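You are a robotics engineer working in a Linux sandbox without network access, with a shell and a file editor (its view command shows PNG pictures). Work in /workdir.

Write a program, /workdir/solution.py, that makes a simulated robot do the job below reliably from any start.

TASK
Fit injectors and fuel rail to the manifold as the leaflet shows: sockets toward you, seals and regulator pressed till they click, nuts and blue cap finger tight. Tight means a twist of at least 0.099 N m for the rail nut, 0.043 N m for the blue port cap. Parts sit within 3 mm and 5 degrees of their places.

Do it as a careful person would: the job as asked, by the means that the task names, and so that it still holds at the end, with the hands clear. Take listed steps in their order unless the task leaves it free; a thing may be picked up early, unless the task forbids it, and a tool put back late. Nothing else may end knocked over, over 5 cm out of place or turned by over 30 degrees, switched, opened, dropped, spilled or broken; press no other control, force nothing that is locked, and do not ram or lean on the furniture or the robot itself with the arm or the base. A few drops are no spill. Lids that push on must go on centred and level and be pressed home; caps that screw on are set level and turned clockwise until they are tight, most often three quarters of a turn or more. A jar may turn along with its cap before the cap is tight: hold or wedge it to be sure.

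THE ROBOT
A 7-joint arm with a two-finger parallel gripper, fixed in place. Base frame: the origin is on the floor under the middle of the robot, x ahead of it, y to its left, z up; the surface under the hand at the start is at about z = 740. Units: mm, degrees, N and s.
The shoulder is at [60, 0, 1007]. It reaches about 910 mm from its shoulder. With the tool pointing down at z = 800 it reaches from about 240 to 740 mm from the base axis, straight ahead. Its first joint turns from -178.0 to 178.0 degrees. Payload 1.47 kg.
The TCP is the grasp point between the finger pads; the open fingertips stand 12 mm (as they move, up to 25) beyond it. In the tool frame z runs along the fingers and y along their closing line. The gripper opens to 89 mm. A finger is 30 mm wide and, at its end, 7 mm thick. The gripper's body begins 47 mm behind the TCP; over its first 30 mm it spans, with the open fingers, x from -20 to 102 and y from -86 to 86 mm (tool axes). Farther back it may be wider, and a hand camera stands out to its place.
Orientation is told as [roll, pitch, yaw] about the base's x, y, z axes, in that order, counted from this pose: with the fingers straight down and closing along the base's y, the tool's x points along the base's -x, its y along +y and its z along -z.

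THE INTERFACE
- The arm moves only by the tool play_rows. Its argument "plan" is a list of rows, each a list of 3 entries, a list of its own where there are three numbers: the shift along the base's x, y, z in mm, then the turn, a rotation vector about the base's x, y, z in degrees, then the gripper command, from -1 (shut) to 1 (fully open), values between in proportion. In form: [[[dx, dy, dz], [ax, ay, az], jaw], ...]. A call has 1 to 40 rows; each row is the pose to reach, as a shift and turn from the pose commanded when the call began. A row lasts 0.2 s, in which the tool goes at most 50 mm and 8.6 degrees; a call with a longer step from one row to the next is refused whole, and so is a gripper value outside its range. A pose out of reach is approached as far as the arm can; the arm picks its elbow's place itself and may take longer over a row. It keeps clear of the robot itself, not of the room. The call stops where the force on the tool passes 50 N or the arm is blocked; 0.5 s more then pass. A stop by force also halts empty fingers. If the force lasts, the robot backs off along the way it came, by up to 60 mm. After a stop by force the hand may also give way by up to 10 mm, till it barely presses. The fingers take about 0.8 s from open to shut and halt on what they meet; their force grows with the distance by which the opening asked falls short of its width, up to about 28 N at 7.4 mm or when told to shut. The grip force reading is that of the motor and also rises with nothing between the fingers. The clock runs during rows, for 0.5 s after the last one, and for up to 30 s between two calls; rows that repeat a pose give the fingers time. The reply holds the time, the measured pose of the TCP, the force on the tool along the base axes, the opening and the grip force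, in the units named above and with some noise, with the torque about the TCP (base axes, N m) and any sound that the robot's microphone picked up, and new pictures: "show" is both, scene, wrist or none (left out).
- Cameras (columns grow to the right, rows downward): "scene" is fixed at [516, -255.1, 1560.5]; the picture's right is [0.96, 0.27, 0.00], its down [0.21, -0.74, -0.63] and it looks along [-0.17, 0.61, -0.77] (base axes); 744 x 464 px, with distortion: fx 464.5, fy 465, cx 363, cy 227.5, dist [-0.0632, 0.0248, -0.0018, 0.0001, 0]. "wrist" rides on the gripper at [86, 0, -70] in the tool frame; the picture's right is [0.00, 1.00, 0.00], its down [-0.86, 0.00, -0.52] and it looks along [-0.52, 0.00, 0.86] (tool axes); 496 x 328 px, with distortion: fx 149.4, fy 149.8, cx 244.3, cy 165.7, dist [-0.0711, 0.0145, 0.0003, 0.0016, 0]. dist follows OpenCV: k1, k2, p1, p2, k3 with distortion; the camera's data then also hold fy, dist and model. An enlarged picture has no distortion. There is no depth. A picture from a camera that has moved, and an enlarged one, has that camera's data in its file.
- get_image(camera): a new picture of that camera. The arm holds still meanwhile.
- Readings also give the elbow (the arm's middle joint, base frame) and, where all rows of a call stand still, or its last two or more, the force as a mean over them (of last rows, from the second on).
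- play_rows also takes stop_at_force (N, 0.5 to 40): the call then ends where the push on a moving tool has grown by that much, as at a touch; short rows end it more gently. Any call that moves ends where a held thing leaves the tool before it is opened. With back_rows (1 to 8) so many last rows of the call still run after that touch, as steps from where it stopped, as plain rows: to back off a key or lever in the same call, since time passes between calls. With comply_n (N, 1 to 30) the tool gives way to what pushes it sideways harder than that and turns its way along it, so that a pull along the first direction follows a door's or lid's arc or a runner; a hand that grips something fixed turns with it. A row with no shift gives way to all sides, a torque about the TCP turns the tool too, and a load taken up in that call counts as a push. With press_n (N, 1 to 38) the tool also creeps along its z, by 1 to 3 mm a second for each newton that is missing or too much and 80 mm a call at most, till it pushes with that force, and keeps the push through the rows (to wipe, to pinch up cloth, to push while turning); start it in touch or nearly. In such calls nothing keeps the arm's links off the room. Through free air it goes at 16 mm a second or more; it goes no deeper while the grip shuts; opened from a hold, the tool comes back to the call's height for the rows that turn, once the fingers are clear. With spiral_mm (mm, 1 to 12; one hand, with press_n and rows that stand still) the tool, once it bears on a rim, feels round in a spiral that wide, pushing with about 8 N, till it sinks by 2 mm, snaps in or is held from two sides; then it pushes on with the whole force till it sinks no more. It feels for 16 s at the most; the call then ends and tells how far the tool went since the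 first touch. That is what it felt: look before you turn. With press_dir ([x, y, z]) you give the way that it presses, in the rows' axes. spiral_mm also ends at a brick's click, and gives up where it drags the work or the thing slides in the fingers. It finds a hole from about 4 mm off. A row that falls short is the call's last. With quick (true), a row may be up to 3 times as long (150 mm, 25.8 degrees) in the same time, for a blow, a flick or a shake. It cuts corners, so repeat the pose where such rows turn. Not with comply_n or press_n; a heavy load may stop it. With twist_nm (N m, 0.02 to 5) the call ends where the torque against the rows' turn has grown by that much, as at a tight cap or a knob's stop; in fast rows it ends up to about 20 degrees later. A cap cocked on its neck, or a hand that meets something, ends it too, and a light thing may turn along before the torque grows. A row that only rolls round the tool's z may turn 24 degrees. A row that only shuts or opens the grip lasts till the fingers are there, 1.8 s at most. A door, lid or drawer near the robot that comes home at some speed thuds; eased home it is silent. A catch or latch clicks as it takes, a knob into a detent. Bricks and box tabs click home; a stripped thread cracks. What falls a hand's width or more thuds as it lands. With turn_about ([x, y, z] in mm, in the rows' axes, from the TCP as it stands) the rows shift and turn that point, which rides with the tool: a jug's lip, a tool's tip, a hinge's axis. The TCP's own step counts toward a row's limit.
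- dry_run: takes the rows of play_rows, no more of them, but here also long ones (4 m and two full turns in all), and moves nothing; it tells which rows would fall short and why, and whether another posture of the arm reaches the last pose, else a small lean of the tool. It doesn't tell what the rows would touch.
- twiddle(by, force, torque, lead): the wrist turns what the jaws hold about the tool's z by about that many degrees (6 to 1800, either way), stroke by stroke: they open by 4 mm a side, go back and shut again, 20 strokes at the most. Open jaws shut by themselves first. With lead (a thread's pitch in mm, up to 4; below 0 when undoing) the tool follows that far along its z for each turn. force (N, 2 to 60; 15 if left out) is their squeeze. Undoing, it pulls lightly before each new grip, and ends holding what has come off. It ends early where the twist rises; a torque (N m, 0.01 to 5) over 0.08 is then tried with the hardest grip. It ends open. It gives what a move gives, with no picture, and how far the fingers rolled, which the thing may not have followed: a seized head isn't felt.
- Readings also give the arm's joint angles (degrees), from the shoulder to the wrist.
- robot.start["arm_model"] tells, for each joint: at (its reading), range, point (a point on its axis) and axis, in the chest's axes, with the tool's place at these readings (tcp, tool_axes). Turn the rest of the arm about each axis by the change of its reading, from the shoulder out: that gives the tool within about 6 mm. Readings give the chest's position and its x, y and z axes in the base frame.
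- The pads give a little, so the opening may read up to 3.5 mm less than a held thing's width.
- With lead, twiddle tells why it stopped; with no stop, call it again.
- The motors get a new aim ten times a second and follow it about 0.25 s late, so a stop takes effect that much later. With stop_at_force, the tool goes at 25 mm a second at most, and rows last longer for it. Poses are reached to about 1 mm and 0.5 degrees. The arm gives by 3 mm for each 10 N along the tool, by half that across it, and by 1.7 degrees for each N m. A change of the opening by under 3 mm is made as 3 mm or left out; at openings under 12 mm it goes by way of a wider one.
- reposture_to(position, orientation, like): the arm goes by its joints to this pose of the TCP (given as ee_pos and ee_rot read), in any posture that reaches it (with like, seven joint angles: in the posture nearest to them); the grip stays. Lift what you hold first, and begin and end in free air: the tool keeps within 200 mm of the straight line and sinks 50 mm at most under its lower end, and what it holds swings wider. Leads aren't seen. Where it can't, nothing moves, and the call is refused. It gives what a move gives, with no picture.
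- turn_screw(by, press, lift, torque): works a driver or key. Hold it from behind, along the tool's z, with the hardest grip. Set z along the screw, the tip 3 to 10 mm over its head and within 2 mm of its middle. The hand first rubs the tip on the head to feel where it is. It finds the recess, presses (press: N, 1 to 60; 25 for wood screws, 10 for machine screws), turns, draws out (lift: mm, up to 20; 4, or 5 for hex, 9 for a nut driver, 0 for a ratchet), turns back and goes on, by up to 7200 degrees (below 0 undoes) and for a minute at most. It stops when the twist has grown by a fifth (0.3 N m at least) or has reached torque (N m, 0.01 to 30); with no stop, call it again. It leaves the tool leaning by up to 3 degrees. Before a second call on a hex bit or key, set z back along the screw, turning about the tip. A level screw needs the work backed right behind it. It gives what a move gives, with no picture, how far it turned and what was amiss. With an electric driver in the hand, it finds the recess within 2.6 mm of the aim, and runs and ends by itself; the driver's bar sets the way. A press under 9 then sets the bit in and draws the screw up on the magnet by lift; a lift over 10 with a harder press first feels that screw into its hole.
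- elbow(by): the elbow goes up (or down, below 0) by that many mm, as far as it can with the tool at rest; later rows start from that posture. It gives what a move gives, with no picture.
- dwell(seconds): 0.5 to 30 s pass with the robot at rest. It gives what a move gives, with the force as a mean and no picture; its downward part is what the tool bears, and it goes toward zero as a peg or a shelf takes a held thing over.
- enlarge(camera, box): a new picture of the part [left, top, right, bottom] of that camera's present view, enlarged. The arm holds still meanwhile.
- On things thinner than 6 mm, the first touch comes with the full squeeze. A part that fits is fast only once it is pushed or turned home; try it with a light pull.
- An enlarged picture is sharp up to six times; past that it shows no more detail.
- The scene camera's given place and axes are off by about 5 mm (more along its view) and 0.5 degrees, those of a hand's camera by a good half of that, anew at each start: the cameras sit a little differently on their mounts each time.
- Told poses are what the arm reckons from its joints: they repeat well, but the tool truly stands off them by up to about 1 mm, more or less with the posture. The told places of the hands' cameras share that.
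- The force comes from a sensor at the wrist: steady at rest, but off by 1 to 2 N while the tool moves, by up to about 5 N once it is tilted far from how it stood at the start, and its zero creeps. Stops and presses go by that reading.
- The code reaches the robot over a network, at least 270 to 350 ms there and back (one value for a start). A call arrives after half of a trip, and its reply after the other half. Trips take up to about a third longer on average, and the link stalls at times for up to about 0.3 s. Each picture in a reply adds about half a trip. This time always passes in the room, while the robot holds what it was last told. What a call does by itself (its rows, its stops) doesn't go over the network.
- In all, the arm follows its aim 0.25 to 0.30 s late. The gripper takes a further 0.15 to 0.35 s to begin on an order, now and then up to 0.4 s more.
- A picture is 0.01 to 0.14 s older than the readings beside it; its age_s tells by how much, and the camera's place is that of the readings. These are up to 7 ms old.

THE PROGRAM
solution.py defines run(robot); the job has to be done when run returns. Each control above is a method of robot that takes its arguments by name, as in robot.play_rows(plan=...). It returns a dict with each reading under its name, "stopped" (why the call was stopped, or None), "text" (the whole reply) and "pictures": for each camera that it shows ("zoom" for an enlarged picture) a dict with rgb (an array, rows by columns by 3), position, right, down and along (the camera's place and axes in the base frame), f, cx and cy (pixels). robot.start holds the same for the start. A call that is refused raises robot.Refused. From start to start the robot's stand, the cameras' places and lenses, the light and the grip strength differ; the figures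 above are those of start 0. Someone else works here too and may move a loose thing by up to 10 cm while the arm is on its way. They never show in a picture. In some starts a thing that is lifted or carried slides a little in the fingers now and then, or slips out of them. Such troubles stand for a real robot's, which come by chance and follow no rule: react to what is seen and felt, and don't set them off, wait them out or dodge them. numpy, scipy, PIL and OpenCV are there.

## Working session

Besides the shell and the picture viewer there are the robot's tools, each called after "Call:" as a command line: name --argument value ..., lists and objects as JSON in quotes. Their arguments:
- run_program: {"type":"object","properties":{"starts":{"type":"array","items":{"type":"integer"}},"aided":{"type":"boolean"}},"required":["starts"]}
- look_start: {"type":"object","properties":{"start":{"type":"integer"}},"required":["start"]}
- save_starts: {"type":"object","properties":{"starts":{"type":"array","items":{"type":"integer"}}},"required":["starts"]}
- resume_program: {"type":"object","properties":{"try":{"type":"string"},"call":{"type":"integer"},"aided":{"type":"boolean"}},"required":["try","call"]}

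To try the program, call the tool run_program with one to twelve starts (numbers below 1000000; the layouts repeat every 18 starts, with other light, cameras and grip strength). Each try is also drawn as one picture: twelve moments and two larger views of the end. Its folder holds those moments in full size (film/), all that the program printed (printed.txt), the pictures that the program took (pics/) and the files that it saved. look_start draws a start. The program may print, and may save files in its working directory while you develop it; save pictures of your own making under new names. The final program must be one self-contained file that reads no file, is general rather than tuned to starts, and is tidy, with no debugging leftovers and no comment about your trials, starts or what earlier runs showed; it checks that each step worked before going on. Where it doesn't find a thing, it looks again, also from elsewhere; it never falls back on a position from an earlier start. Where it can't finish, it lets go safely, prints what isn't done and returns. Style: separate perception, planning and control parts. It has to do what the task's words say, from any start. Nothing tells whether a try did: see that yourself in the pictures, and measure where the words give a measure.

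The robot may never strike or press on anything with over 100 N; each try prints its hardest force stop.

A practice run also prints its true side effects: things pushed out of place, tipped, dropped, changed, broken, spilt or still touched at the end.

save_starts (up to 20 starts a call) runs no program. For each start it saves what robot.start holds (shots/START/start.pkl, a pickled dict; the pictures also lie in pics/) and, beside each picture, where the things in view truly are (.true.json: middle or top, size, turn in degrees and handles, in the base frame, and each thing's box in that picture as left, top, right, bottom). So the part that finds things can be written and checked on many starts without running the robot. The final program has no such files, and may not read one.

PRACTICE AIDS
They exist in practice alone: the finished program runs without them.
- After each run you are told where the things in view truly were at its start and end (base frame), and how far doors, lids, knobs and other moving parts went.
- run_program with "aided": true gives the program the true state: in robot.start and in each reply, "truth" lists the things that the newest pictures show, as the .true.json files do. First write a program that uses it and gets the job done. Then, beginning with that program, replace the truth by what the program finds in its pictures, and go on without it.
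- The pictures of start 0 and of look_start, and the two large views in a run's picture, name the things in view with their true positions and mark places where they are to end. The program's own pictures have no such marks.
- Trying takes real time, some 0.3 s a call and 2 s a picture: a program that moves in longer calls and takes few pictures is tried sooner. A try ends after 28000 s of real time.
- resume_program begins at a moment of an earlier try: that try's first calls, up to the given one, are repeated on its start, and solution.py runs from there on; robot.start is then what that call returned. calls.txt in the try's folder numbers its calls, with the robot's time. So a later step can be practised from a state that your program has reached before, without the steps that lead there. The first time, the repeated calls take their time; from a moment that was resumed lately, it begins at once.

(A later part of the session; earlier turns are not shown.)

```bash
cd /workdir && cat src/40_plan.py
```

```text
# ======================================================================================
# Planning
# ======================================================================================

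SNUG_GAP = 0.5


class Mishap(Exception):
    """A step cannot be planned, or went otherwise than planned."""


def required(plan, what):
    if plan is None:
        raise Mishap(f"the hand has no room to {what}")
    return plan


def tool_axes(heading, pitch=0.0, roll=0.0):
    """The tool pointing down with its camera's side at this heading; a pitch swings the fingers that way."""
    return turn((0, 0, heading - 180)) @ TOOL_DOWN @ turn((roll, pitch, 0))


def azimuth(place):
    return bearing(place - SHOULDER)


def wrist_angle(tool):
    return wrapped(azimuth(tool.place) - tool.heading)


def wrist_place(tool):
    """Where the wrist has to be, as seen from the shoulder."""
    along = tool.axes[:, 2]
    out = tool.place - WRIST_BEHIND * along - SHOULDER
    return out - WRIST_ASIDE * unit(out - (out @ along) * along)


def stretch(tool):
    return float(np.linalg.norm(wrist_place(tool)))


def wrist_bend(tool):
    """How far the hand is bent down from the forearm's axis, with the elbow up. At zero the wrist flips over."""
    wrist, reach = wrist_place(tool), stretch(tool)
    cosine = (FOREARM ** 2 + reach ** 2 - UPPER_ARM ** 2) / (2 * FOREARM * reach)
    dip = np.arccos(np.clip(cosine, -1, 1)) - np.arcsin(wrist[2] / reach) + np.radians(FOREARM_CRANK)
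    below = -np.sin(dip) * unit(wrist * (1 - UP)) - np.cos(dip) * UP
    return float(np.degrees(np.arcsin(tool.axes[:, 2] @ below)))


def in_reach(tool):
    return (LEAST_STRETCH < stretch(tool) < MOST_STRETCH and abs(wrist_angle(tool)) < MOST_WRIST_ANGLE
            and wrist_bend(tool) > LEAST_WRIST_BEND)


def strain(tool):
    """How awkward the pose is for the arm."""
    cramped, unbent = max(EASY_STRETCH - stretch(tool), 0), max(EASY_WRIST_BEND - wrist_bend(tool), 0)
    return 0.5 * (wrist_angle(tool) / 120) ** 2 + (cramped / 70) ** 2 + (unbent / 10) ** 2


def leaned_into_reach(tool):
    """The pose with the fingers swung away from the robot as far as the arm needs it."""
    axis = turn((0, 0, azimuth(tool.place))) @ (0, -1, 0)
    for angle in range(0, 46, 3):
        leaned = Pose(tool.place, turn(angle * axis) @ tool.axes)
        if stretch(leaned) < MOST_STRETCH:
            return leaned
    raise Mishap("a place is out of reach")


def sweep(start, end, step, turn_step=8.0):
    """Poses along the straight way, after the start; the wrist turns the way that keeps it off its stops."""
    spin = wrist_angle(start) - wrist_angle(end) + wrapped(azimuth(end.place) - azimuth(start.place))
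    shift, tilt = end.place - start.place, turn_between(turn(spin * UP) @ start.axes, end.axes)
    count = int(np.ceil(max(np.linalg.norm(shift) / step, np.linalg.norm(tilt + spin * UP) / turn_step, 1)))
    return [Pose(start.place + share * shift, turn(share * tilt) @ turn(share * spin * UP) @ start.axes)
            for share in np.arange(1, count + 1) / count]


def upper_hull(heights):
    """The indices at which a string drawn taut over the heights rests on them."""
    hull = []
    for index, height in enumerate(heights):
        while len(hull) > 1 and ((heights[hull[-1]] - heights[hull[-2]]) * (index - hull[-2])
                                 <= (height - heights[hull[-2]]) * (hull[-1] - hull[-2]) + 1e-6):
            hull.pop()
        hull.append(index)
    return hull


@dataclass(eq=False)
class Thing:
    """One of the parts, in the base frame or, while it is held, in the tool's."""
    part: Part
    pose: Pose
    slot: Slot | None = None    # the one that it sits on, well or badly

    @property
    def blocks(self):
        return [block.carried(self.pose) for block in self.part.bulk]

    @property
    def skin(self):
        return self.pose @ self.part.skin

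    @property
    def middle(self):
        return self.pose @ (self.part.top / 2 * UP)

    @property
    def upright(self):
        return self.pose.lean < 20

    @property
    def face(self):
        """A level pose at the middle of what it shows from above."""
        repose = self.part.repose(0 if self.upright else self.pose.lean)
        return Pose.of(*(self.pose @ repose.pose.inverse().place + repose.height * UP), rz=self.pose.heading)

    def seen_at(self, pose):
        """The thing at a newly measured pose. The ends of a lying seal look alike, so it keeps its sense."""
        if self.part is SEAL and abs(pose.lean - 90) < 20 and pose.axes[:, 2] @ self.pose.axes[:, 2] < -0.7:
            pose = pose @ Pose.of(z=SEAL.top, rx=180)
        return replace(self, pose=pose)

    def held_by(self, tool):
        """The thing in the tool's frame, once the fingers have brought it to their middle."""
        held = Thing(self.part, tool.inverse() @ self.pose)
        return Thing(self.part, held.pose.shifted((0, -held.middle[1], 0)))

    def sits_at(self, place):
        off = place.inverse() @ self.pose
        return np.linalg.norm(off.place) < 2.2 and max(off.lean, abs(off.heading) * self.part.keyed) < 4


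@dataclass
class Grip:
    tool: Pose
    width: float                # of the thing between the fingers
    opening: float              # of the fingers on their way to it
    cost: float                 # how awkward it is

    @property
    def points(self):
        """What the hand takes up, both open and shut."""
        return np.concatenate([hand_points(self.opening), finger_points(round(self.width))])


@cache
def body_points():
    return np.concatenate([block.skin(7.0) for block in HAND] + [block.skin(22.0) for block in WRIST])


@cache
def finger_points(opening):
    return np.concatenate([block.skin(7.0) for block in finger_blocks(opening)])


def hand_points(opening, load=None):
    return np.concatenate([body_points(), finger_points(round(opening))] + ([load.skin] if load else []))


def fitting_grips(thing, level):
    """The grips from above with which an upright thing can be fitted."""
    part = thing.part
    for pitch, angle in itertools.product([0] if level else range(0, 31, 4), part.grip_turns or range(0, 360, 15)):
        axes = tool_axes(thing.pose.heading + angle, pitch)
        tips = thing.pose @ (max(part.grip_height, 3 + FINGER_HALF_WIDTH * np.sin(np.radians(pitch))) * UP)
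        tool = Pose(tips - fingertip_reach(part.width) * axes[:, 2], axes)
        yield Grip(tool, part.width, part.width + FINGER_ROOM, pitch / 10)


def side_grips(thing):
    """The grips on a thing however it rests, with the fingers closing level: across it, or end to end if it lies."""
    part, lean = thing.part, thing.pose.lean
    if 20 < lean < 160:
        along = bearing(thing.pose.axes[:, 2])
        holds = [(along + angle, *waist) for angle in (0, 180) for waist in part.waists]
        holds += [(along + angle, part.top / 2, part.top) for angle in (90, -90) if 80 < lean < 100]
    else:
        holds = [(thing.pose.heading + angle, *part.waists[0]) for angle in range(0, 360, 30)]
    pitches = range(-MOST_PITCH, MOST_PITCH + 1, 10)
    for (heading, height, width), pitch, aside, depth in itertools.product(holds, pitches, (0, -10, 10), (6, 3)):
        axes = tool_axes(heading, pitch)
        tool = Pose(thing.pose @ (height * UP) + axes @ (aside, 0, depth - fingertip_reach(width)), axes)
        if gaps_between(HAND + finger_blocks(width), thing.held_by(tool).skin).min() > -1.5:
            cost = abs(pitch) / 100 + abs(aside) / 15 + (6 - depth) / 10
            yield from [Grip(tool, width, width + FINGER_ROOM, cost), Grip(tool, width, width + 5, cost + 1.5)]


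def skew_grips(thing):
    """Grips at any heading on as much of a thing as stands out. It may twist in them, but they get it out."""
    for heading, pitch, aside in itertools.product(range(0, 360, 15), (0, -20, 20), (0, -10, 10, -18, 18)):
        axes = tool_axes(heading, pitch)
        tips = Pose(thing.middle + axes @ (aside, 0, 2), axes)
        across, along, deep = (tips.inverse() @ thing.skin).T
        pinched = along[(np.abs(across) < FINGER_HALF_WIDTH) & (deep < 0)]
        if len(pinched) > len(along) / 6:
            width = np.ptp(pinched)
            tool = tips @ Pose((0, pinched.min() + width / 2, -fingertip_reach(width)))
            yield Grip(tool, width, width + 6, 5 + abs(pitch) / 100 + abs(aside) / 10)


def plan_release(load, width):
    """The pitch at which to let the load go on the table, and how awkward that is.

    It is to end on its foot; failing that, at rest as near to upright as can be, to be gripped anew.
    """
    part, pitches = load.part, np.arange(-MOST_PITCH, MOST_PITCH + 1.0)
    ups = Rotation.from_rotvec(np.outer(pitches, (0, 1, 0)), degrees=True).inv().apply(TOOL_DOWN @ UP)
    leans = np.degrees(np.arccos(np.clip(ups @ load.pose.axes[:, 2], -1, 1)))
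    if part.flips:
        leans = np.minimum(leans, 180 - leans)
    foot, tips, body = ((points @ ups.T).min(0) for points in (load.skin, finger_points(round(width)), body_points()))
    fall = np.maximum(foot - tips, 0)
    resting = np.any([abs(leans - lean) < 5 for lean, _ in part.tumbles if lean >= 90 or not part.keyed], axis=0)
    costs = np.select([leans < part.sway + 5, resting], [leans / (part.sway + 5), 2 + (leans / 30) ** 2], np.inf)
    costs = np.where((body > foot - fall + 4) & (fall < 16), costs + fall / 3 + abs(pitches) / 100, np.inf)
    return pitches[costs.argmin()], costs.min()


class Bench:
    """What is known to stand on the bench, and how to get the hand about between it."""

    MARGIN = 14.0
    FREE_HEIGHT = 80.0      # above the board, clear of any loose part wherever it may have been put

    def __init__(self, manifold):
        self.manifold = manifold
        self.loose, self.fitted = [], {}
        self.doubts, self.failed_tools = [], []

    @property
    def perched(self):
        """The loose things that sit on a slot without being fitted there."""
        return [thing for thing in self.loose if thing.slot]

    @property
    def wanted(self):
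        """How many of each part are still to be looked for."""
        return Counter(slot.part for slot in SLOTS if slot not in self.fitted) - Counter(t.part for t in self.perched)

    def take_stock(self, candidates):
        """Takes the best of the candidates (thing, sighting) for the loose parts. Gives the kinds that are in doubt."""
        def credit(candidate):
            thing, sighting = candidate
            return sighting.evidence * np.prod([share for other, share in self.doubts if other.part is thing.part
                                                and np.linalg.norm((other.middle - thing.middle)[:2]) < 20])

        def explained(thing, sighting):
            """Whether what was seen may belong to a thing that is known already."""
            sight = thing.middle + np.outer(np.arange(-30, 150, 2), unit(sighting.view.camera.place - thing.middle))
            return self.coincides(thing) or screen_of(self.blocks(fixtures=()))(sight).any()

        self.loose, wanted, doubtful = self.perched, self.wanted, self.wanted
        for candidate in sorted(candidates, key=credit, reverse=True):
            thing = candidate[0]
            if wanted[thing.part] and not explained(*candidate):
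                self.loose.append(thing)
                wanted[thing.part] -= 1
                doubtful[thing.part] -= credit(candidate) > SURE_EVIDENCE
        return list(+doubtful)

    def coincides(self, thing, without=None):
        """Whether the thing would be where another one is."""
        return any(gaps_between(self.blocks(fixtures=(), without=without), thing.middle) < 3)

    def on_manifold(self, thing, margin=0.0):
        return FOOTPRINT.carried(self.manifold).covers(thing.middle, margin)

    def has_room_for(self, thing, without):
        inside_manifold = any(gaps_between(self.blocks(MANIFOLD, ()), thing.skin) < -5.5)
        return thing.slot or not (inside_manifold or self.coincides(thing, without))

    def doubt(self, thing, share):
        """Forgets the thing; what is seen in its place from now on keeps this share of its credit."""
        self.loose.remove(thing)
        self.doubts.append((thing, share))

    def choose(self, part):
        """The loose part to take next: one that is in the way on the manifold, else the nearest upright one."""
        def order(thing):
            return not self.on_manifold(thing, 20), not thing.upright, np.linalg.norm(thing.pose.place[:2])

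        things = [thing for thing in self.loose if thing.part is part]
        if not things:
            raise Mishap(f"no {part.name} is found")
        return min(things, key=order)

    def blocks(self, fixtures=FIXTURES, things=None, without=None):
        things = [*self.loose, *self.fitted.values()] if things is None else things
        return ([block.carried(self.manifold) for block in fixtures]
                + [block for thing in things if thing is not without for block in thing.blocks])

    def screen(self, **selection):
        return screen_of(self.blocks(**selection), margin=1.5)

    def lifted(self, tool, points, blocks=None):
        """The pose, raised as far as its points need to be in free air."""
        points = tool @ points
        rise = max(self.manifold.place[2] + self.FREE_HEIGHT - points[:, 2].min(), 0)
        for block in blocks or self.blocks():
            below = block.heights[1] + self.MARGIN - points[:, 2]
            low = below > rise
            if low.any():
                rise = np.max(below[low][block.covers(points[low], self.MARGIN)], initial=rise)
        return tool.raised(rise)

    def route(self, start, goal, points):
        """Straight up into free air, across no higher than need be, and straight down to the goal."""
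        blocks = self.blocks()
        way = [self.lifted(pose, points, blocks) for pose in [start, *sweep(start, goal, 20.0, 10.0)]]
        return [way[index] for index in upper_hull([pose.place[2] for pose in way])] + [goal]

    def stations(self, place, axes, points, height):
        """Two poses to look from: with the camera over the place, and with the fingertips over it."""
        over = Pose(place + height * UP - fingertip_reach(0) * axes[:, 2], axes)
        aside = over.shifted(-CAMERA_PLACE[0] * unit(axes[:, 0] * (1, 1, 0)))
        return [self.lifted(leaned_into_reach(self.lifted(tool, points)), points) for tool in (aside, over)]

    def least_crowded(self, options, without=None, least_gap=SNUG_GAP):
        """Of the options (key, tool, points, cost), the key that is best with its room counted in, if any fits."""
        blocks, best, least = self.blocks(without=without), None, np.inf
        for key, tool, points, cost in sorted(options, key=lambda option: option[3]):
            cost += strain(tool) + 3 * sum(tool.near(other) for other in self.failed_tools)
            if cost < least and in_reach(tool):
                gaps = gaps_between(blocks, tool @ points)
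                cost += np.exp(-gaps / 6).sum() + 8 * (gaps.min() < SNUG_GAP)
                if gaps.min() > least_gap and cost < least and in_reach(self.lifted(tool, points, blocks)):
                    best, least = key, cost
        return best

    def plan_grip(self, thing, level):
        """A grip with which to fit the thing, if it offers one; `level` rules out any pitch."""
        grips = fitting_grips(thing, level) if thing.upright and not thing.slot else []
        return self.least_crowded([(grip, grip.tool, grip.points, grip.cost) for grip in grips], thing)

    def plan_rescue(self, thing):
        """A grip with which to get the thing out, and to set it right as far as that can be done in one go."""
        grips = [*side_grips(thing), *skew_grips(thing), *(fitting_grips(thing, level=False) if thing.upright else [])]
        options = [(grip, grip.tool, grip.points, grip.cost + plan_release(thing.held_by(grip.tool), grip.width)[1])
                   for grip in grips]
        return self.least_crowded(options, thing, least_gap=-1.5)

    def plan_parking(self, load, width):
        """A pose for the load on a spare spot: standing, it faces as it has to; lying, its foot is toward the robot."""
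        points, pitch, options = hand_points(width + FINGER_ROOM, load), plan_release(load, width)[0], []
        for spot, angle in itertools.product(SPARE_SPOTS, range(0, 360, 30)):
            tool = Pose(axes=tool_axes(angle, pitch))
            tool = tool.shifted(spot - tool @ load.middle * (1, 1, 0)).raised(1 - (tool @ points)[:, 2].min())
            tool, spot = self.manifold @ tool, self.manifold @ spot
            rest = tool @ load.pose
            cost = abs(stretch(Pose(spot, TOOL_DOWN)) - 460) / 100
            cost += 4 * any(np.linalg.norm(thing.middle - spot) < 35 for thing, _ in self.doubts)
            if 60 < rest.lean < 120:
                cost += 2 * (1 + rest.axes[:, 2] @ unit((SHOULDER - spot) * (1 - UP)))
            elif load.part.keyed:
                cost += abs(wrapped(rest.heading - self.manifold.heading)) / 60
            options.append((rest, tool, points, cost))
        return required(self.least_crowded(options), f"set the {load.part.name} aside")

    def plan_setting(self, target, load, opening):
        """The target, turned as suits the hand if the part may face any way."""
        if load.part.keyed:
            return target
        turned = [target @ Pose.of(rz=angle) for angle in range(0, 360, 15)]
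        options = [(pose, pose @ load.pose.inverse(), hand_points(opening), 0.0) for pose in turned]
        return required(self.least_crowded(options), f"set the {load.part.name} in")

    def plan_press(self, thing, snap):
        """The tool pointing down with its fingertips on the thing, turned as it has the most room."""
        place = thing.pose @ (snap.height * UP) + fingertip_reach(snap.opening) * UP
        tools = [Pose(place, tool_axes(self.manifold.heading + angle)) for angle in range(0, 360, 15)]
        options = [(tool, tool, hand_points(snap.opening), 0.0) for tool in tools]
        return required(self.least_crowded(options, thing), f"press the {thing.part.name}")
```

```bash
cd /workdir && cat src/50_arm.py
```

```text
# ======================================================================================
# Control
# ======================================================================================

class Arm:
    """Moves the tool to poses in the base frame, keeping track of the pose it was last told."""

    GIVE_ALONG, GIVE_ACROSS = 0.6, 0.35     # mm of command for each newton
    BEARING = 6.0                           # more force than is ever read in free air
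    JOLT = 14.0                             # a rise of the force in one step of a push that ends the step

    def __init__(self, robot):
        self.robot, self.reading = robot, robot.start
        self.offset = np.zeros(3)
        self.aim = self.told
        self.asked_opening = FULL_OPENING
        self.clicked = False    # whether a push fit was heard to go home, and not to come out again
        self.fell_short = False

    @property
    def told(self):
        axes = Rotation.from_euler("xyz", self.reading["ee_rot"], degrees=True).as_matrix()
        return Pose(self.reading["ee_pos"], axes @ TOOL_DOWN)

    @property
    def pose(self):
        """The tool's pose as the hand camera's data have it."""
        return self.told.shifted(self.offset)

    @property
    def goal(self):
        return self.aim.shifted(self.offset)

    @property
    def opening(self):
        return self.reading["grip_width"]

    @property
    def force(self):
        return np.array(self.reading.get("mean force", self.reading["ft_force"]))

    @property
    def squeezing(self):
        """Whether the fingers are halted by something between them."""
        return self.opening > 5.0 and self.reading["grip_force"] > 1.0

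    @property
    def contorted(self):
        """Whether the arm has fallen short of a goal, or has rolled far out of its usual posture."""
        _, _, upper_arm, _, forearm, _, _ = self.reading["joint angles"]
        return self.fell_short or abs(upper_arm) > 70 or abs(forearm) > 90

    def ask(self, control, **arguments):
        try:
            return control(**arguments)
        except self.robot.Refused as refusal:
            raise Mishap(f"the robot refuses a call: {refusal}") from refusal

    def _call(self, control, **arguments):
        self.reading = self.ask(control, **arguments)
        heard = " ".join(re.findall(r"^heard:.*", self.reading["text"], re.MULTILINE))
        for sound in re.findall(r"snap|pop", heard):
            self.clicked = sound == "snap"

    def _path(self, goals, step):
        ends = [self.aim] + [goal.shifted(-self.offset) for goal in goals]
        return [pose for start, end in zip(ends, ends[1:]) for pose in sweep(start, end, step)]

    def _play(self, poses, **options):
        """Plays the poses as rows, in as many calls as it takes. False where a call was stopped."""
        jaw = 2 * self.asked_opening / FULL_OPENING - 1
        while poses:
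            rows = [[(pose.place - self.aim.place).tolist(), turn_between(self.aim.axes, pose.axes).tolist(), jaw]
                    for pose in poses[:40]]
            rows = list(itertools.takewhile(lambda row: np.linalg.norm(row[1]) < 155, rows))
            self._call(self.robot.play_rows, plan=rows, **options)
            if self.reading["stopped"]:
                self.aim = self.told
                return False
            self.aim, poses = poses[len(rows) - 1], poses[len(rows):]
        return True

    def move(self, *goals, step=36.0):
        """Goes through free air to each goal in turn, and comes to rest at the last."""
        for _ in range(2):
            poses = self._path([goal for goal in goals for _ in range(2)], step)
            if not self._play(poses):
                raise Mishap(f"a move was stopped: {self.reading['stopped']}")
            lag, twist = self.told.place - self.aim.place, turn_between(self.aim.axes, self.told.axes)
            if np.linalg.norm(lag) < 2.0 and np.linalg.norm(twist) < 0.8:
                self.aim = Pose(self.aim.place + 0.25 * lag, turn(0.25 * twist) @ self.aim.axes)
                return
            if np.linalg.norm(lag) > 2.0 and np.linalg.norm(self.force) > self.BEARING:
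                self._play(self._path([self.pose.raised(20)], 10.0))
                raise Mishap("the hand bears on something")
            self.aim, goals = self.told, goals[-1:]
        if np.linalg.norm(lag) > 4.0:
            self.fell_short = True
            raise Mishap("the arm does not get to its goal")

    def swing_to(self, goal):
        """Goes to the goal by the joints, into a posture with the elbow up."""
        angles = Rotation.from_matrix(goal.axes @ TOOL_DOWN).as_euler("xyz", degrees=True)
        joints = [azimuth(goal.place), 0, 0, 100, 0, 80, wrist_angle(goal)]
        try:
            self._call(self.robot.reposture_to, position=goal.place.tolist(), orientation=angles.tolist(), like=joints)
        except Mishap:
            height = max(self.goal.place[2], goal.place[2])
            self.move(self.goal.at_height(height), goal.at_height(height))
        self.aim, self.fell_short = self.told, False
        self.move(goal)

    def touch(self, goal, force=5.0, step=1.5):
        """Goes straight toward the goal till something is felt. True if it was."""
        poses = self._path([goal], step)
        return not self._play(poses + poses[-1:], stop_at_force=force)

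    def push(self, most):
        """Pushes down harder and harder, giving way sideways, then eases off. True if what it bore on gave way."""
        start, zero, clicked = self.told.place[2], self.force, self.clicked
        for _ in range(24):
            force = self.force - zero
            gave_way = (self.clicked and not clicked) or start - self.told.place[2] > 2.5 + force[2] / 20
            if gave_way or force[2] > most:
                break
            shift = self.GIVE_ACROSS * force
            shift[2] = -np.clip(self.GIVE_ALONG * (most + 1 - force[2]), 1.0, 3.5)
            self._play([self.aim.shifted(shift)] * 3, stop_at_force=self.JOLT)
        self._play(sweep(self.aim, Pose(self.told.place, self.aim.axes), 8.0))
        return gave_way

    def feel_down(self, bottom, force):
        """Goes down, but not past the bottom, till the force takes it no farther. True if it came to bear."""
        for _ in range(5):
            bottom = self.goal.at_height(bottom.place[2])
            if not self.touch(bottom, step=2.0):
                return False
            if not force or not self.push(force):
                break
        return True

    def twiddle(self, angle, thread):
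        """Turns what is between the jaws along its thread. Gives the angle turned and whether it went tight."""
        torque = thread.torque if angle > 0 else 3 * thread.torque
        self._call(self.robot.twiddle, by=angle, force=15, torque=torque, lead=np.sign(angle) * thread.pitch)
        text, wrist = self.reading["text"], self.reading["joint angles"][6]
        self.aim, self.asked_opening = self.told, self.opening if angle > 0 else 0.0
        unwinding = np.linspace(0, wrist - np.clip(wrist, -MOST_WRIST_ANGLE, MOST_WRIST_ANGLE), 5)
        self._play([Pose(self.aim.place, turn(back * UP) @ self.aim.axes) for back in unwinding if back])
        rolled = re.search(r"fingers rolled: (-?[\d.]+)", text)
        return float(rolled.group(1)) if rolled else 0.0, "rose to the torque" in text

    def set_opening(self, opening):
        if abs(opening - self.asked_opening) > 0.5:
            self.asked_opening = float(np.clip(opening, 0, FULL_OPENING))
            if not self._play([self.aim]):
                self._play([self.aim] * 4)


class Eyes:
    """Takes the pictures."""

    MOST_ZOOM = 6.0

    def __init__(self, arm):
        self.arm, self.robot = arm, arm.robot
        self.lens = arm.robot.start["pictures"]["wrist"]
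        self.camera_in_tool = Pose(CAMERA_PLACE, arm.told.axes.T @ View(self.lens).told.axes)
        self.mount, self.grey = Pose(), 1.0

    def whole(self, camera):
        picture = self.arm.ask(self.robot.get_image, camera=camera)["pictures"][camera]
        return View(picture, self.mount if camera == "wrist" else None)

    def close_up(self, points, margin=0.0):
        """The hand camera's view, enlarged as far as it still shows the points with a margin round them."""
        wide = View(self.lens)
        wide.camera = self.arm.pose @ self.camera_in_tool @ self.mount
        around = np.atleast_2d(points)[:, None] + margin * np.concatenate([np.eye(3), -np.eye(3)])
        size = np.array(wide.rgb.shape[1::-1], float)
        pixels = np.clip(wide.project(around.reshape(-1, 3)), 0, size)
        half = size / 2 * np.clip((np.ptp(pixels, axis=0) / size).max(), 1 / self.MOST_ZOOM, 0.95)
        middle = np.clip((pixels.min(0) + pixels.max(0)) / 2, half, size - half)
        box = np.concatenate([middle - half, middle + half]).tolist()
        picture = self.arm.ask(self.robot.enlarge, camera="wrist", box=box)["pictures"]["zoom"]
        view = View(picture, self.mount, self.grey)
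        self.arm.offset = view.told.place - self.arm.told @ CAMERA_PLACE
        return view
```

```bash
cd /workdir && cat src/60_fitter.py
```

```text
class Fitter:
    """Works through the leaflet's steps, checking each."""

    TRIES = 12
    SEATING_FORCE, PRESSING_FORCE = 9.0, 45.0
    LOOKOUT = (0, -70, 280)
    LOOKING_HEADINGS = (90, 45, 135)
    # Where the camera is calibrated from: heading, distance, pitch and roll of the tool, and its shift.
    CALIBRATION_VIEWS = [
        (90, 200, 0, 0, (0, -90, 0)), (90, 200, 0, 0, (-100, -50, 0)), (90, 200, 0, 0, (100, -50, 0)),
        (90, 220, 0, 0, (0, 0, 0)), (180, 220, 0, 0, (0, 0, 0)), (180, 80, 0, 0, (0, 0, 0)),
        (90, 80, 0, 0, (0, 0, 0)), (0, 80, 0, 0, (0, 0, 0)), (0, 145, 0, 20, (0, 0, 0)),
        (0, 145, 0, -20, (0, 0, 0)), (0, 145, 22, 0, (0, 0, 0)), (0, 220, 0, 0, (0, 0, 0)),
    ]
    # Rounds of the search for loose parts: the tool's place and heading, and the middles of the patches looked at.
    SEARCH_ROUNDS = [
        [((230, -60, 260), 90, [(230, 0)]), ((0, -60, 260), 90, [(0, 0)]), ((-230, -60, 260), 90, [(-230, 0)])],
        [((-330, -90, 260), 90, [(-460, -70), (-300, -150)]), ((0, -90, 260), 90, [(0, -150)]),
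         ((330, -90, 260), 90, [(440, 20)])],
        [((200, 0, 260), 0, [(260, 140), (200, -80)]), ((-200, -20, 260), 180, [(-260, 140), (-200, -80)])],
    ]

    def __init__(self, robot):
        self.arm = Arm(robot)
        self.eyes = Eyes(self.arm)
        self.bench = None
        self.undone, self.targets = list(SLOTS), {}
        self.begun, self.baseline = set(), []       # the kinds of part begun, and the board just before the last
        self.load = self.grip = None    # what is held, and how
        self.source = None              # where it stood, if it can be put back there

    # ---------------------------------------------------------------- getting about

    @property
    def points(self):
        return hand_points(self.arm.opening, self.load)

    def facing_kit(self, place, heading=90.0):
        return Pose(self.bench.manifold @ place, tool_axes(self.bench.manifold.heading + heading))

    def travel(self, goal):
        if self.arm.contorted:
            lookout = self.facing_kit(self.LOOKOUT)
            with suppress(Mishap):
                self.arm.move(leaned_into_reach(self.arm.goal.at_height(lookout.place[2])))
            self.arm.swing_to(lookout)
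        self.arm.move(*self.bench.route(self.arm.goal, goal, self.points))

    def withdraw(self):
        self.arm.move(self.bench.lifted(self.arm.goal, self.points), step=15.0)

    # ---------------------------------------------------------------- finding things

    def overviews(self):
        """Views to find the kit in: the scene camera's, then both cameras' with the arm at one bearing or another."""
        yield self.eyes.whole("scene")
        for angle in (0, 50, -50, 100, -100):
            if self.bench:
                self.withdraw()
            self.arm.swing_to(Pose(turn(angle * UP) @ (360, 0, TABLE_HEIGHT + 460), tool_axes(angle, 25)))
            yield from [self.eyes.whole("scene"), self.eyes.whole("wrist")]

    def find_manifold(self, overview):
        rough = find_kit(overview)
        if rough is None:
            raise Mishap("the kit is not found")
        self.bench = Bench(rough)
        self.arm.swing_to(self.facing_kit(self.LOOKOUT))
        self.arm.set_opening(20)
        view = self.eyes.close_up(rough @ [(x, 0, SEAT_TOP) for x in SEAT_XS], 60)
        sighting = find_seat_row(view, rough)
        if sighting.support < 0.5:
            raise Mishap("the seats are not found")
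        self.bench.manifold = sighting.pose
        self.eyes.grey = grey_of(view, sighting.pose)

    def calibrate(self, seat_x):
        """Finds how the hand camera truly sits, by looking at one seat from all round."""
        seat, views = self.bench.manifold @ Pose.of(seat_x, 0, SEAT_TOP), []
        for heading, distance, pitch, roll, shift in self.CALIBRATION_VIEWS:
            axes = tool_axes(seat.heading + heading, pitch, roll)
            tool = Pose(seat @ shift - distance * axes[:, 2], axes)
            if in_reach(tool):
                self.arm.move(tool)
                views.append(self.eyes.close_up(seat.place, 32))
        mount, place, count = calibrate_mount(views, seat)
        if count < 8:
            raise Mishap("the seat is not seen clearly enough to calibrate the camera")
        self.eyes.mount, rough = mount, self.bench.manifold.shifted(place - seat.place)
        self.travel(self.facing_kit(self.LOOKOUT))
        view = self.eyes.close_up(rough @ [(x, 0, SEAT_TOP) for x in SEAT_XS], 25)
        self.bench.manifold = locate(view, SEAT_ROW, [rough], (5, 5, 0), (3, 3, 0, 0, 0, 2)).pose

    def patch_views(self, stations):
        """Views from each station, with the middle of the patch that each shows."""
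        views = {}
        for place, heading, patches in stations:
            self.travel(leaned_into_reach(self.facing_kit(place, heading)))
            for middle in (self.bench.manifold @ Pose.of(*patch) for patch in patches):
                corners = middle @ [(x, y, 0) for x in (-180, 180) for y in (-155, 155)]
                views[self.eyes.close_up(corners)] = middle
        return views

    def survey(self):
        """Looks the board over for standing parts; while any is missing, also for fallen ones, and farther afield.

        A part that has fallen, or is on the manifold, is believed the more, the more its spot has changed of late.
        """
        bench, candidates, doubtful, pairs = self.bench, [], list(self.bench.wanted), []
        blocked = bench.screen(things=[*bench.fitted.values(), *bench.perched])
        for views in map(self.patch_views, self.SEARCH_ROUNDS):
            pairs = pairs or list(zip(views, self.baseline))
            for fallen in (False, True):
                for part, (view, middle) in itertools.product(doubtful, views.items()):
                    reposes = part.fallen if fallen else part.standing
                    for sighting in find_loose(view, middle, part, reposes, bench.manifold, blocked):
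                        thing = Thing(part, sighting.pose)
                        if fallen or bench.on_manifold(thing):
                            sighting.evidence *= novelty(pairs, thing.skin)
                        candidates.append((thing, sighting))
                doubtful = bench.take_stock(candidates)
                if not doubtful:
                    return

    def look_twice(self, points, axes, height=30.0):
        """Close views of the points from two sides."""
        views, top = [], np.append(points[:, :2].mean(0), points[:, 2].max())
        for station in self.bench.stations(top, axes, self.points, height):
            self.travel(station)
            views.append(self.eyes.close_up(points, 10))
        return views

    def measure_slot(self, slot):
        """Where the part is to end, from the landmarks round its place."""
        manifold, blocked, places = self.bench.manifold, self.bench.screen(), []
        for mark in slot.marks:
            guess = manifold @ Pose(mark)
            for heading in self.LOOKING_HEADINGS:
                around = guess @ circle(15, 12 * (slot.part is INJECTOR), 8)[0]
                views = self.look_twice(around, tool_axes(manifold.heading + heading))
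                rough = locate(views[0], slot.landmark, [guess], (6, 6, 0), blocked=blocked)
                sighting = refine(views, slot.landmark, rough.pose, (3, 3, 2, 0, 0, 0), blocked)
                if sighting.support > LEAST_SUPPORT:
                    places.append(manifold.inverse() @ sighting.pose.place)
                    break
            else:
                raise Mishap(f"the place for {slot.name} is not seen")
        shift = np.mean(places, 0) - np.mean(slot.marks, 0)
        return manifold @ Pose.of(*(slot.home + shift), rz=bearing(places[-1] - places[0]))

    def examine(self, thing, axes):
        """The thing as a close look near its last known pose shows it; None if it is not seen there."""
        part, blocked = thing.part, self.bench.screen(without=thing)
        views = self.look_twice(thing.skin, axes, 90.0 if part is RAIL else 30.0)
        roughs = find_on_slot(views[0], thing.slot, thing.pose, blocked) if thing.slot else []
        sighting = (measure(views, part, roughs, blocked, may_lean=True)
                    or recognise(views, part, thing.face, self.bench.manifold, blocked))
        return thing.seen_at(sighting.pose) if sighting else None

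    def track_down(self, thing, grip=None):
        """Brings a loose thing's pose up to date, looking first from the side of the grip that is meant for it."""
        sides = [tool_axes(self.bench.manifold.heading + heading) for heading in self.LOOKING_HEADINGS]
        for axes in ([grip.tool.axes, sides[1]] if grip and thing.part is not RAIL else sides):
            seen = self.examine(thing, axes)
            if seen and self.bench.has_room_for(seen, without=thing):
                thing.pose = seen.pose
                return
        self.bench.doubt(thing, 0.2)
        raise Mishap(f"the {thing.part.name} is not where it was seen")

    def inspect(self, slot):
        """Makes sure that the part rests in its place."""
        thing, askew = self.bench.fitted[slot], None
        thing.pose = self.targets[slot].raised(slot.rest)
        for heading in self.LOOKING_HEADINGS:
            seen = self.examine(thing, tool_axes(self.bench.manifold.heading + heading))
            if seen and seen.sits_at(thing.pose):
                return
            askew = askew or seen
        del self.bench.fitted[slot]
        self.bench.loose += [thing] if askew else []
        raise Mishap(f"{slot.name} does not sit in its place")

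    def still_holds(self):
        """Whether the load is still between the fingers; notes how it has slid."""
        load, skin = self.load, self.load.skin
        if not (self.arm.squeezing or load.part.soft):
            return False
        view = self.eyes.close_up(self.arm.pose @ skin[(skin[:, 0] > -25) & (skin[:, 0] < 105)], 6)
        sighting = locate_load(view, self.arm.pose, load.part, load.pose, self.arm.opening)
        if sighting.support > LEAST_SUPPORT:
            load.pose = sighting.pose
        return sighting.support > LEAST_SUPPORT or self.arm.squeezing

    # ---------------------------------------------------------------- handling parts

    def grasp(self, thing, grip):
        part, bench = thing.part, self.bench
        self.arm.set_opening(grip.opening)
        bench.failed_tools.append(grip.tool)
        self.travel(bench.lifted(grip.tool, self.points))
        if self.arm.touch(grip.tool, step=5.0) and self.arm.pose.place[2] > grip.tool.place[2] + 2:
            raise Mishap(f"the fingers met something over the {part.name}")
        self.arm.set_opening(grip.width - 4 if part.soft else 0)
        if not (self.arm.squeezing and part.width / 2 < self.arm.opening < grip.width + 2.5):
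            self.arm.set_opening(grip.opening)
            bench.doubt(thing, 0.6)
            raise Mishap(f"the fingers missed the {part.name}")
        bench.failed_tools.pop()
        bench.loose.remove(thing)
        self.load, self.grip = thing.held_by(self.arm.pose), grip
        if thing.slot and thing.upright and isinstance(thing.slot.fastening, Thread):
            self.unscrew(thing.slot.fastening)
        self.lift(thing.slot)

    def lift(self, slot):
        """Raises the load a little, off the slot if it is on one."""
        pose, width = self.arm.pose @ self.load.pose, self.arm.opening
        if self.arm.touch(self.arm.goal.raised(20), force=15.0, step=5.0):
            thing = replace(self.let_go(slot), pose=pose)
            self.bench.loose.append(thing)
            raise Mishap(f"the {thing.part.name} does not come up with the hand")
        if self.arm.opening < width - 2.5:
            self.check_load()

    def check_load(self):
        if not self.still_holds():
            raise Mishap(f"the {self.load.part.name} has slipped out of the fingers")

    def lower(self, rest, entry, force=0.0):
        """Brings the load to rest at this pose; it starts to go on `entry` above it. Gives how high it stays."""
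        self.travel((rest @ self.load.pose.inverse()).raised(entry + 16))
        self.check_load()
        tool = rest @ self.load.pose.inverse()
        self.arm.move(tool.raised(entry + 4), step=6.0)
        if not self.arm.feel_down(tool.raised(-25), force):
            raise Mishap(f"the {self.load.part.name} finds nothing to rest on")
        return (self.arm.pose @ self.load.pose).place[2] - rest.place[2]

    def let_go(self, slot=None):
        """Opens the fingers, and gives the thing as it was left."""
        thing = Thing(self.load.part, self.arm.pose @ self.load.pose, slot)
        self.arm.set_opening(self.grip.width + FINGER_ROOM)
        self.load = None
        return thing

    def put_down(self):
        """Puts the load back where it stood, or else on a spare spot."""
        rest, self.source = self.source or self.bench.plan_parking(self.load, self.grip.width), None
        self.bench.failed_tools.append(rest @ self.load.pose.inverse())
        self.lower(rest, 16.0)
        self.bench.failed_tools.pop()
        self.bench.loose.append(self.let_go())
        self.arm.move(self.arm.goal @ Pose.of(z=-70), step=15.0)
        self.withdraw()

    def rescue(self, thing):
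        """Takes a thing that has tumbled or is hemmed in to a spare spot, and stands it up there if it can."""
        grip, self.source = self.bench.plan_rescue(thing), None
        if not grip:
            self.bench.doubt(thing, 0.6)
        self.grasp(thing, required(grip, f"grip the {thing.part.name}"))
        self.put_down()

    def pick_up(self, slot):
        """Takes a part up, once it stands on its foot and has been looked at from the side of its grip."""
        level = isinstance(slot.fastening, Thread)
        for _ in range(10):
            thing = self.bench.choose(slot.part)
            self.arm.set_opening(slot.part.width + FINGER_ROOM)
            meant = self.bench.plan_grip(thing, level)
            self.track_down(thing, meant)
            grip = self.bench.plan_grip(thing, level)
            if not grip:
                self.rescue(thing)
            elif meant:
                self.source = thing.pose
                return self.grasp(thing, grip)
        raise Mishap(f"the {slot.part.name} does not stay on its foot")

    def set_in(self, slot):
        rest = self.bench.plan_setting(self.targets[slot].raised(slot.rest), self.load, self.grip.opening)
        self.arm.clicked = False
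        if not any(-8 < self.lower(rest, slot.entry - slot.rest, self.SEATING_FORCE) < 2.4 for _ in range(2)):
            raise Mishap(f"{slot.name} does not go in")

    def press_home(self, slot):
        self.arm.set_opening(slot.fastening.opening)
        tool = self.bench.plan_press(self.bench.fitted[slot], slot.fastening)
        self.travel(tool.raised(6))
        if self.arm.touch(tool.raised(-8)) and not self.arm.clicked:
            self.arm.push(self.PRESSING_FORCE)
        self.arm.move(tool.raised(8), step=5.0)
        if not self.arm.clicked:
            self.bench.loose.append(self.bench.fitted.pop(slot))
            raise Mishap(f"{slot.name} does not click")

    def screw_home(self, slot):
        """Turns the load till it is tight. If that comes too soon or not at all, takes it off again."""
        thread, start, turned, tight = slot.fastening, self.arm.goal, 0.0, False
        whole_way = 360 * slot.rest / thread.pitch
        for _ in range(int(whole_way / 720) + 3):
            self.arm.move(start.raised(-slot.rest * min(turned / whole_way, 1)), step=5.0)
            angle, tight = self.arm.twiddle(720, thread)
            turned += angle
            if tight:
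                break
        if not tight or turned < whole_way - 400:
            self.unscrew(thread)
            self.lift(slot)
            raise Mishap(f"{slot.name} does not go on its thread as it should")

    def unscrew(self, thread):
        for _ in range(2):
            if abs(self.arm.twiddle(-1800, thread)[0]) < 1750:
                return

    # ---------------------------------------------------------------- the job

    def set_up(self):
        for overview, seat_x in zip(self.overviews(), itertools.cycle(reversed(SEAT_XS))):
            with suppress(Mishap):
                self.find_manifold(overview)
                self.calibrate(seat_x)
                return self.survey()
        raise Mishap("the manifold is not found")

    def fit(self, slot):
        if slot.part not in self.begun:
            self.baseline = list(self.patch_views(self.SEARCH_ROUNDS[0]))
            self.begun.add(slot.part)
        if slot not in self.bench.fitted:
            self.targets[slot] = self.measure_slot(slot)
            self.pick_up(slot)
            self.set_in(slot)
            if isinstance(slot.fastening, Thread):
                self.screw_home(slot)
            self.bench.fitted[slot] = self.let_go(slot)
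            self.withdraw()
        if not isinstance(slot.fastening, Thread):
            self.inspect(slot)
        if isinstance(slot.fastening, Snap) and not self.arm.clicked:
            self.press_home(slot)

    def note_loss(self):
        """A load that was lost right over its slot may have dropped on it."""
        slot, last_seen = self.undone[0], self.arm.pose @ self.load.pose
        thing = Thing(slot.part, self.bench.manifold @ Pose(slot.home).raised(slot.rest), slot)
        if slot.part is self.load.part and np.linalg.norm((last_seen.place - thing.pose.place)[:2]) < 30:
            if isinstance(slot.fastening, Thread):
                self.bench.loose.append(thing)
            elif slot in self.targets:
                self.bench.fitted[slot] = thing
        self.load = None

    def empty_hand(self):
        if self.load and not self.still_holds():
            self.note_loss()
        self.withdraw()
        if self.load:
            self.put_down()

    def recover(self):
        """Empties the hand, looks round anew and takes off what sits badly.

        Till the rail is on them the injectors stand free and may have been struck, so they are checked again.
        """
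        fitted = self.bench.fitted
        self.empty_hand()
        self.survey()
        for thing in self.bench.perched:
            self.track_down(thing)
            self.rescue(thing)
        if not any(slot.part is RAIL for slot in fitted):
            self.undone = [slot for slot in SLOTS if slot in self.undone or (slot.part is INJECTOR and slot in fitted)]

    def work(self):
        self.set_up()
        mishaps, upset = Counter(), False
        while self.undone:
            try:
                if upset:
                    self.recover()
                    upset = False
                self.fit(self.undone[0])
                self.undone.pop(0)
            except Mishap:
                upset = True
                mishaps[self.undone[0]] += 1
                if mishaps[self.undone[0]] == self.TRIES:
                    raise

    def stand_clear(self):
        """Puts down whatever is held, if need be right where the hand is, and takes the hand away."""
        with suppress(Mishap):
            self.empty_hand()
        with suppress(Mishap):
            if self.load:
                self.arm.touch(self.arm.goal.at_height(TABLE_HEIGHT), step=5.0)
                self.let_go()
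            self.travel(self.facing_kit(self.LOOKOUT))


def run(robot):
    fitter = Fitter(robot)
    try:
        fitter.work()
    except Mishap as mishap:
        print(f"Stopped, because {mishap}.")
    finally:
        if fitter.bench:
            fitter.stand_clear()
        print("Not done: " + ", ".join(slot.name for slot in fitter.undone) if fitter.undone else "All is fitted.")
```

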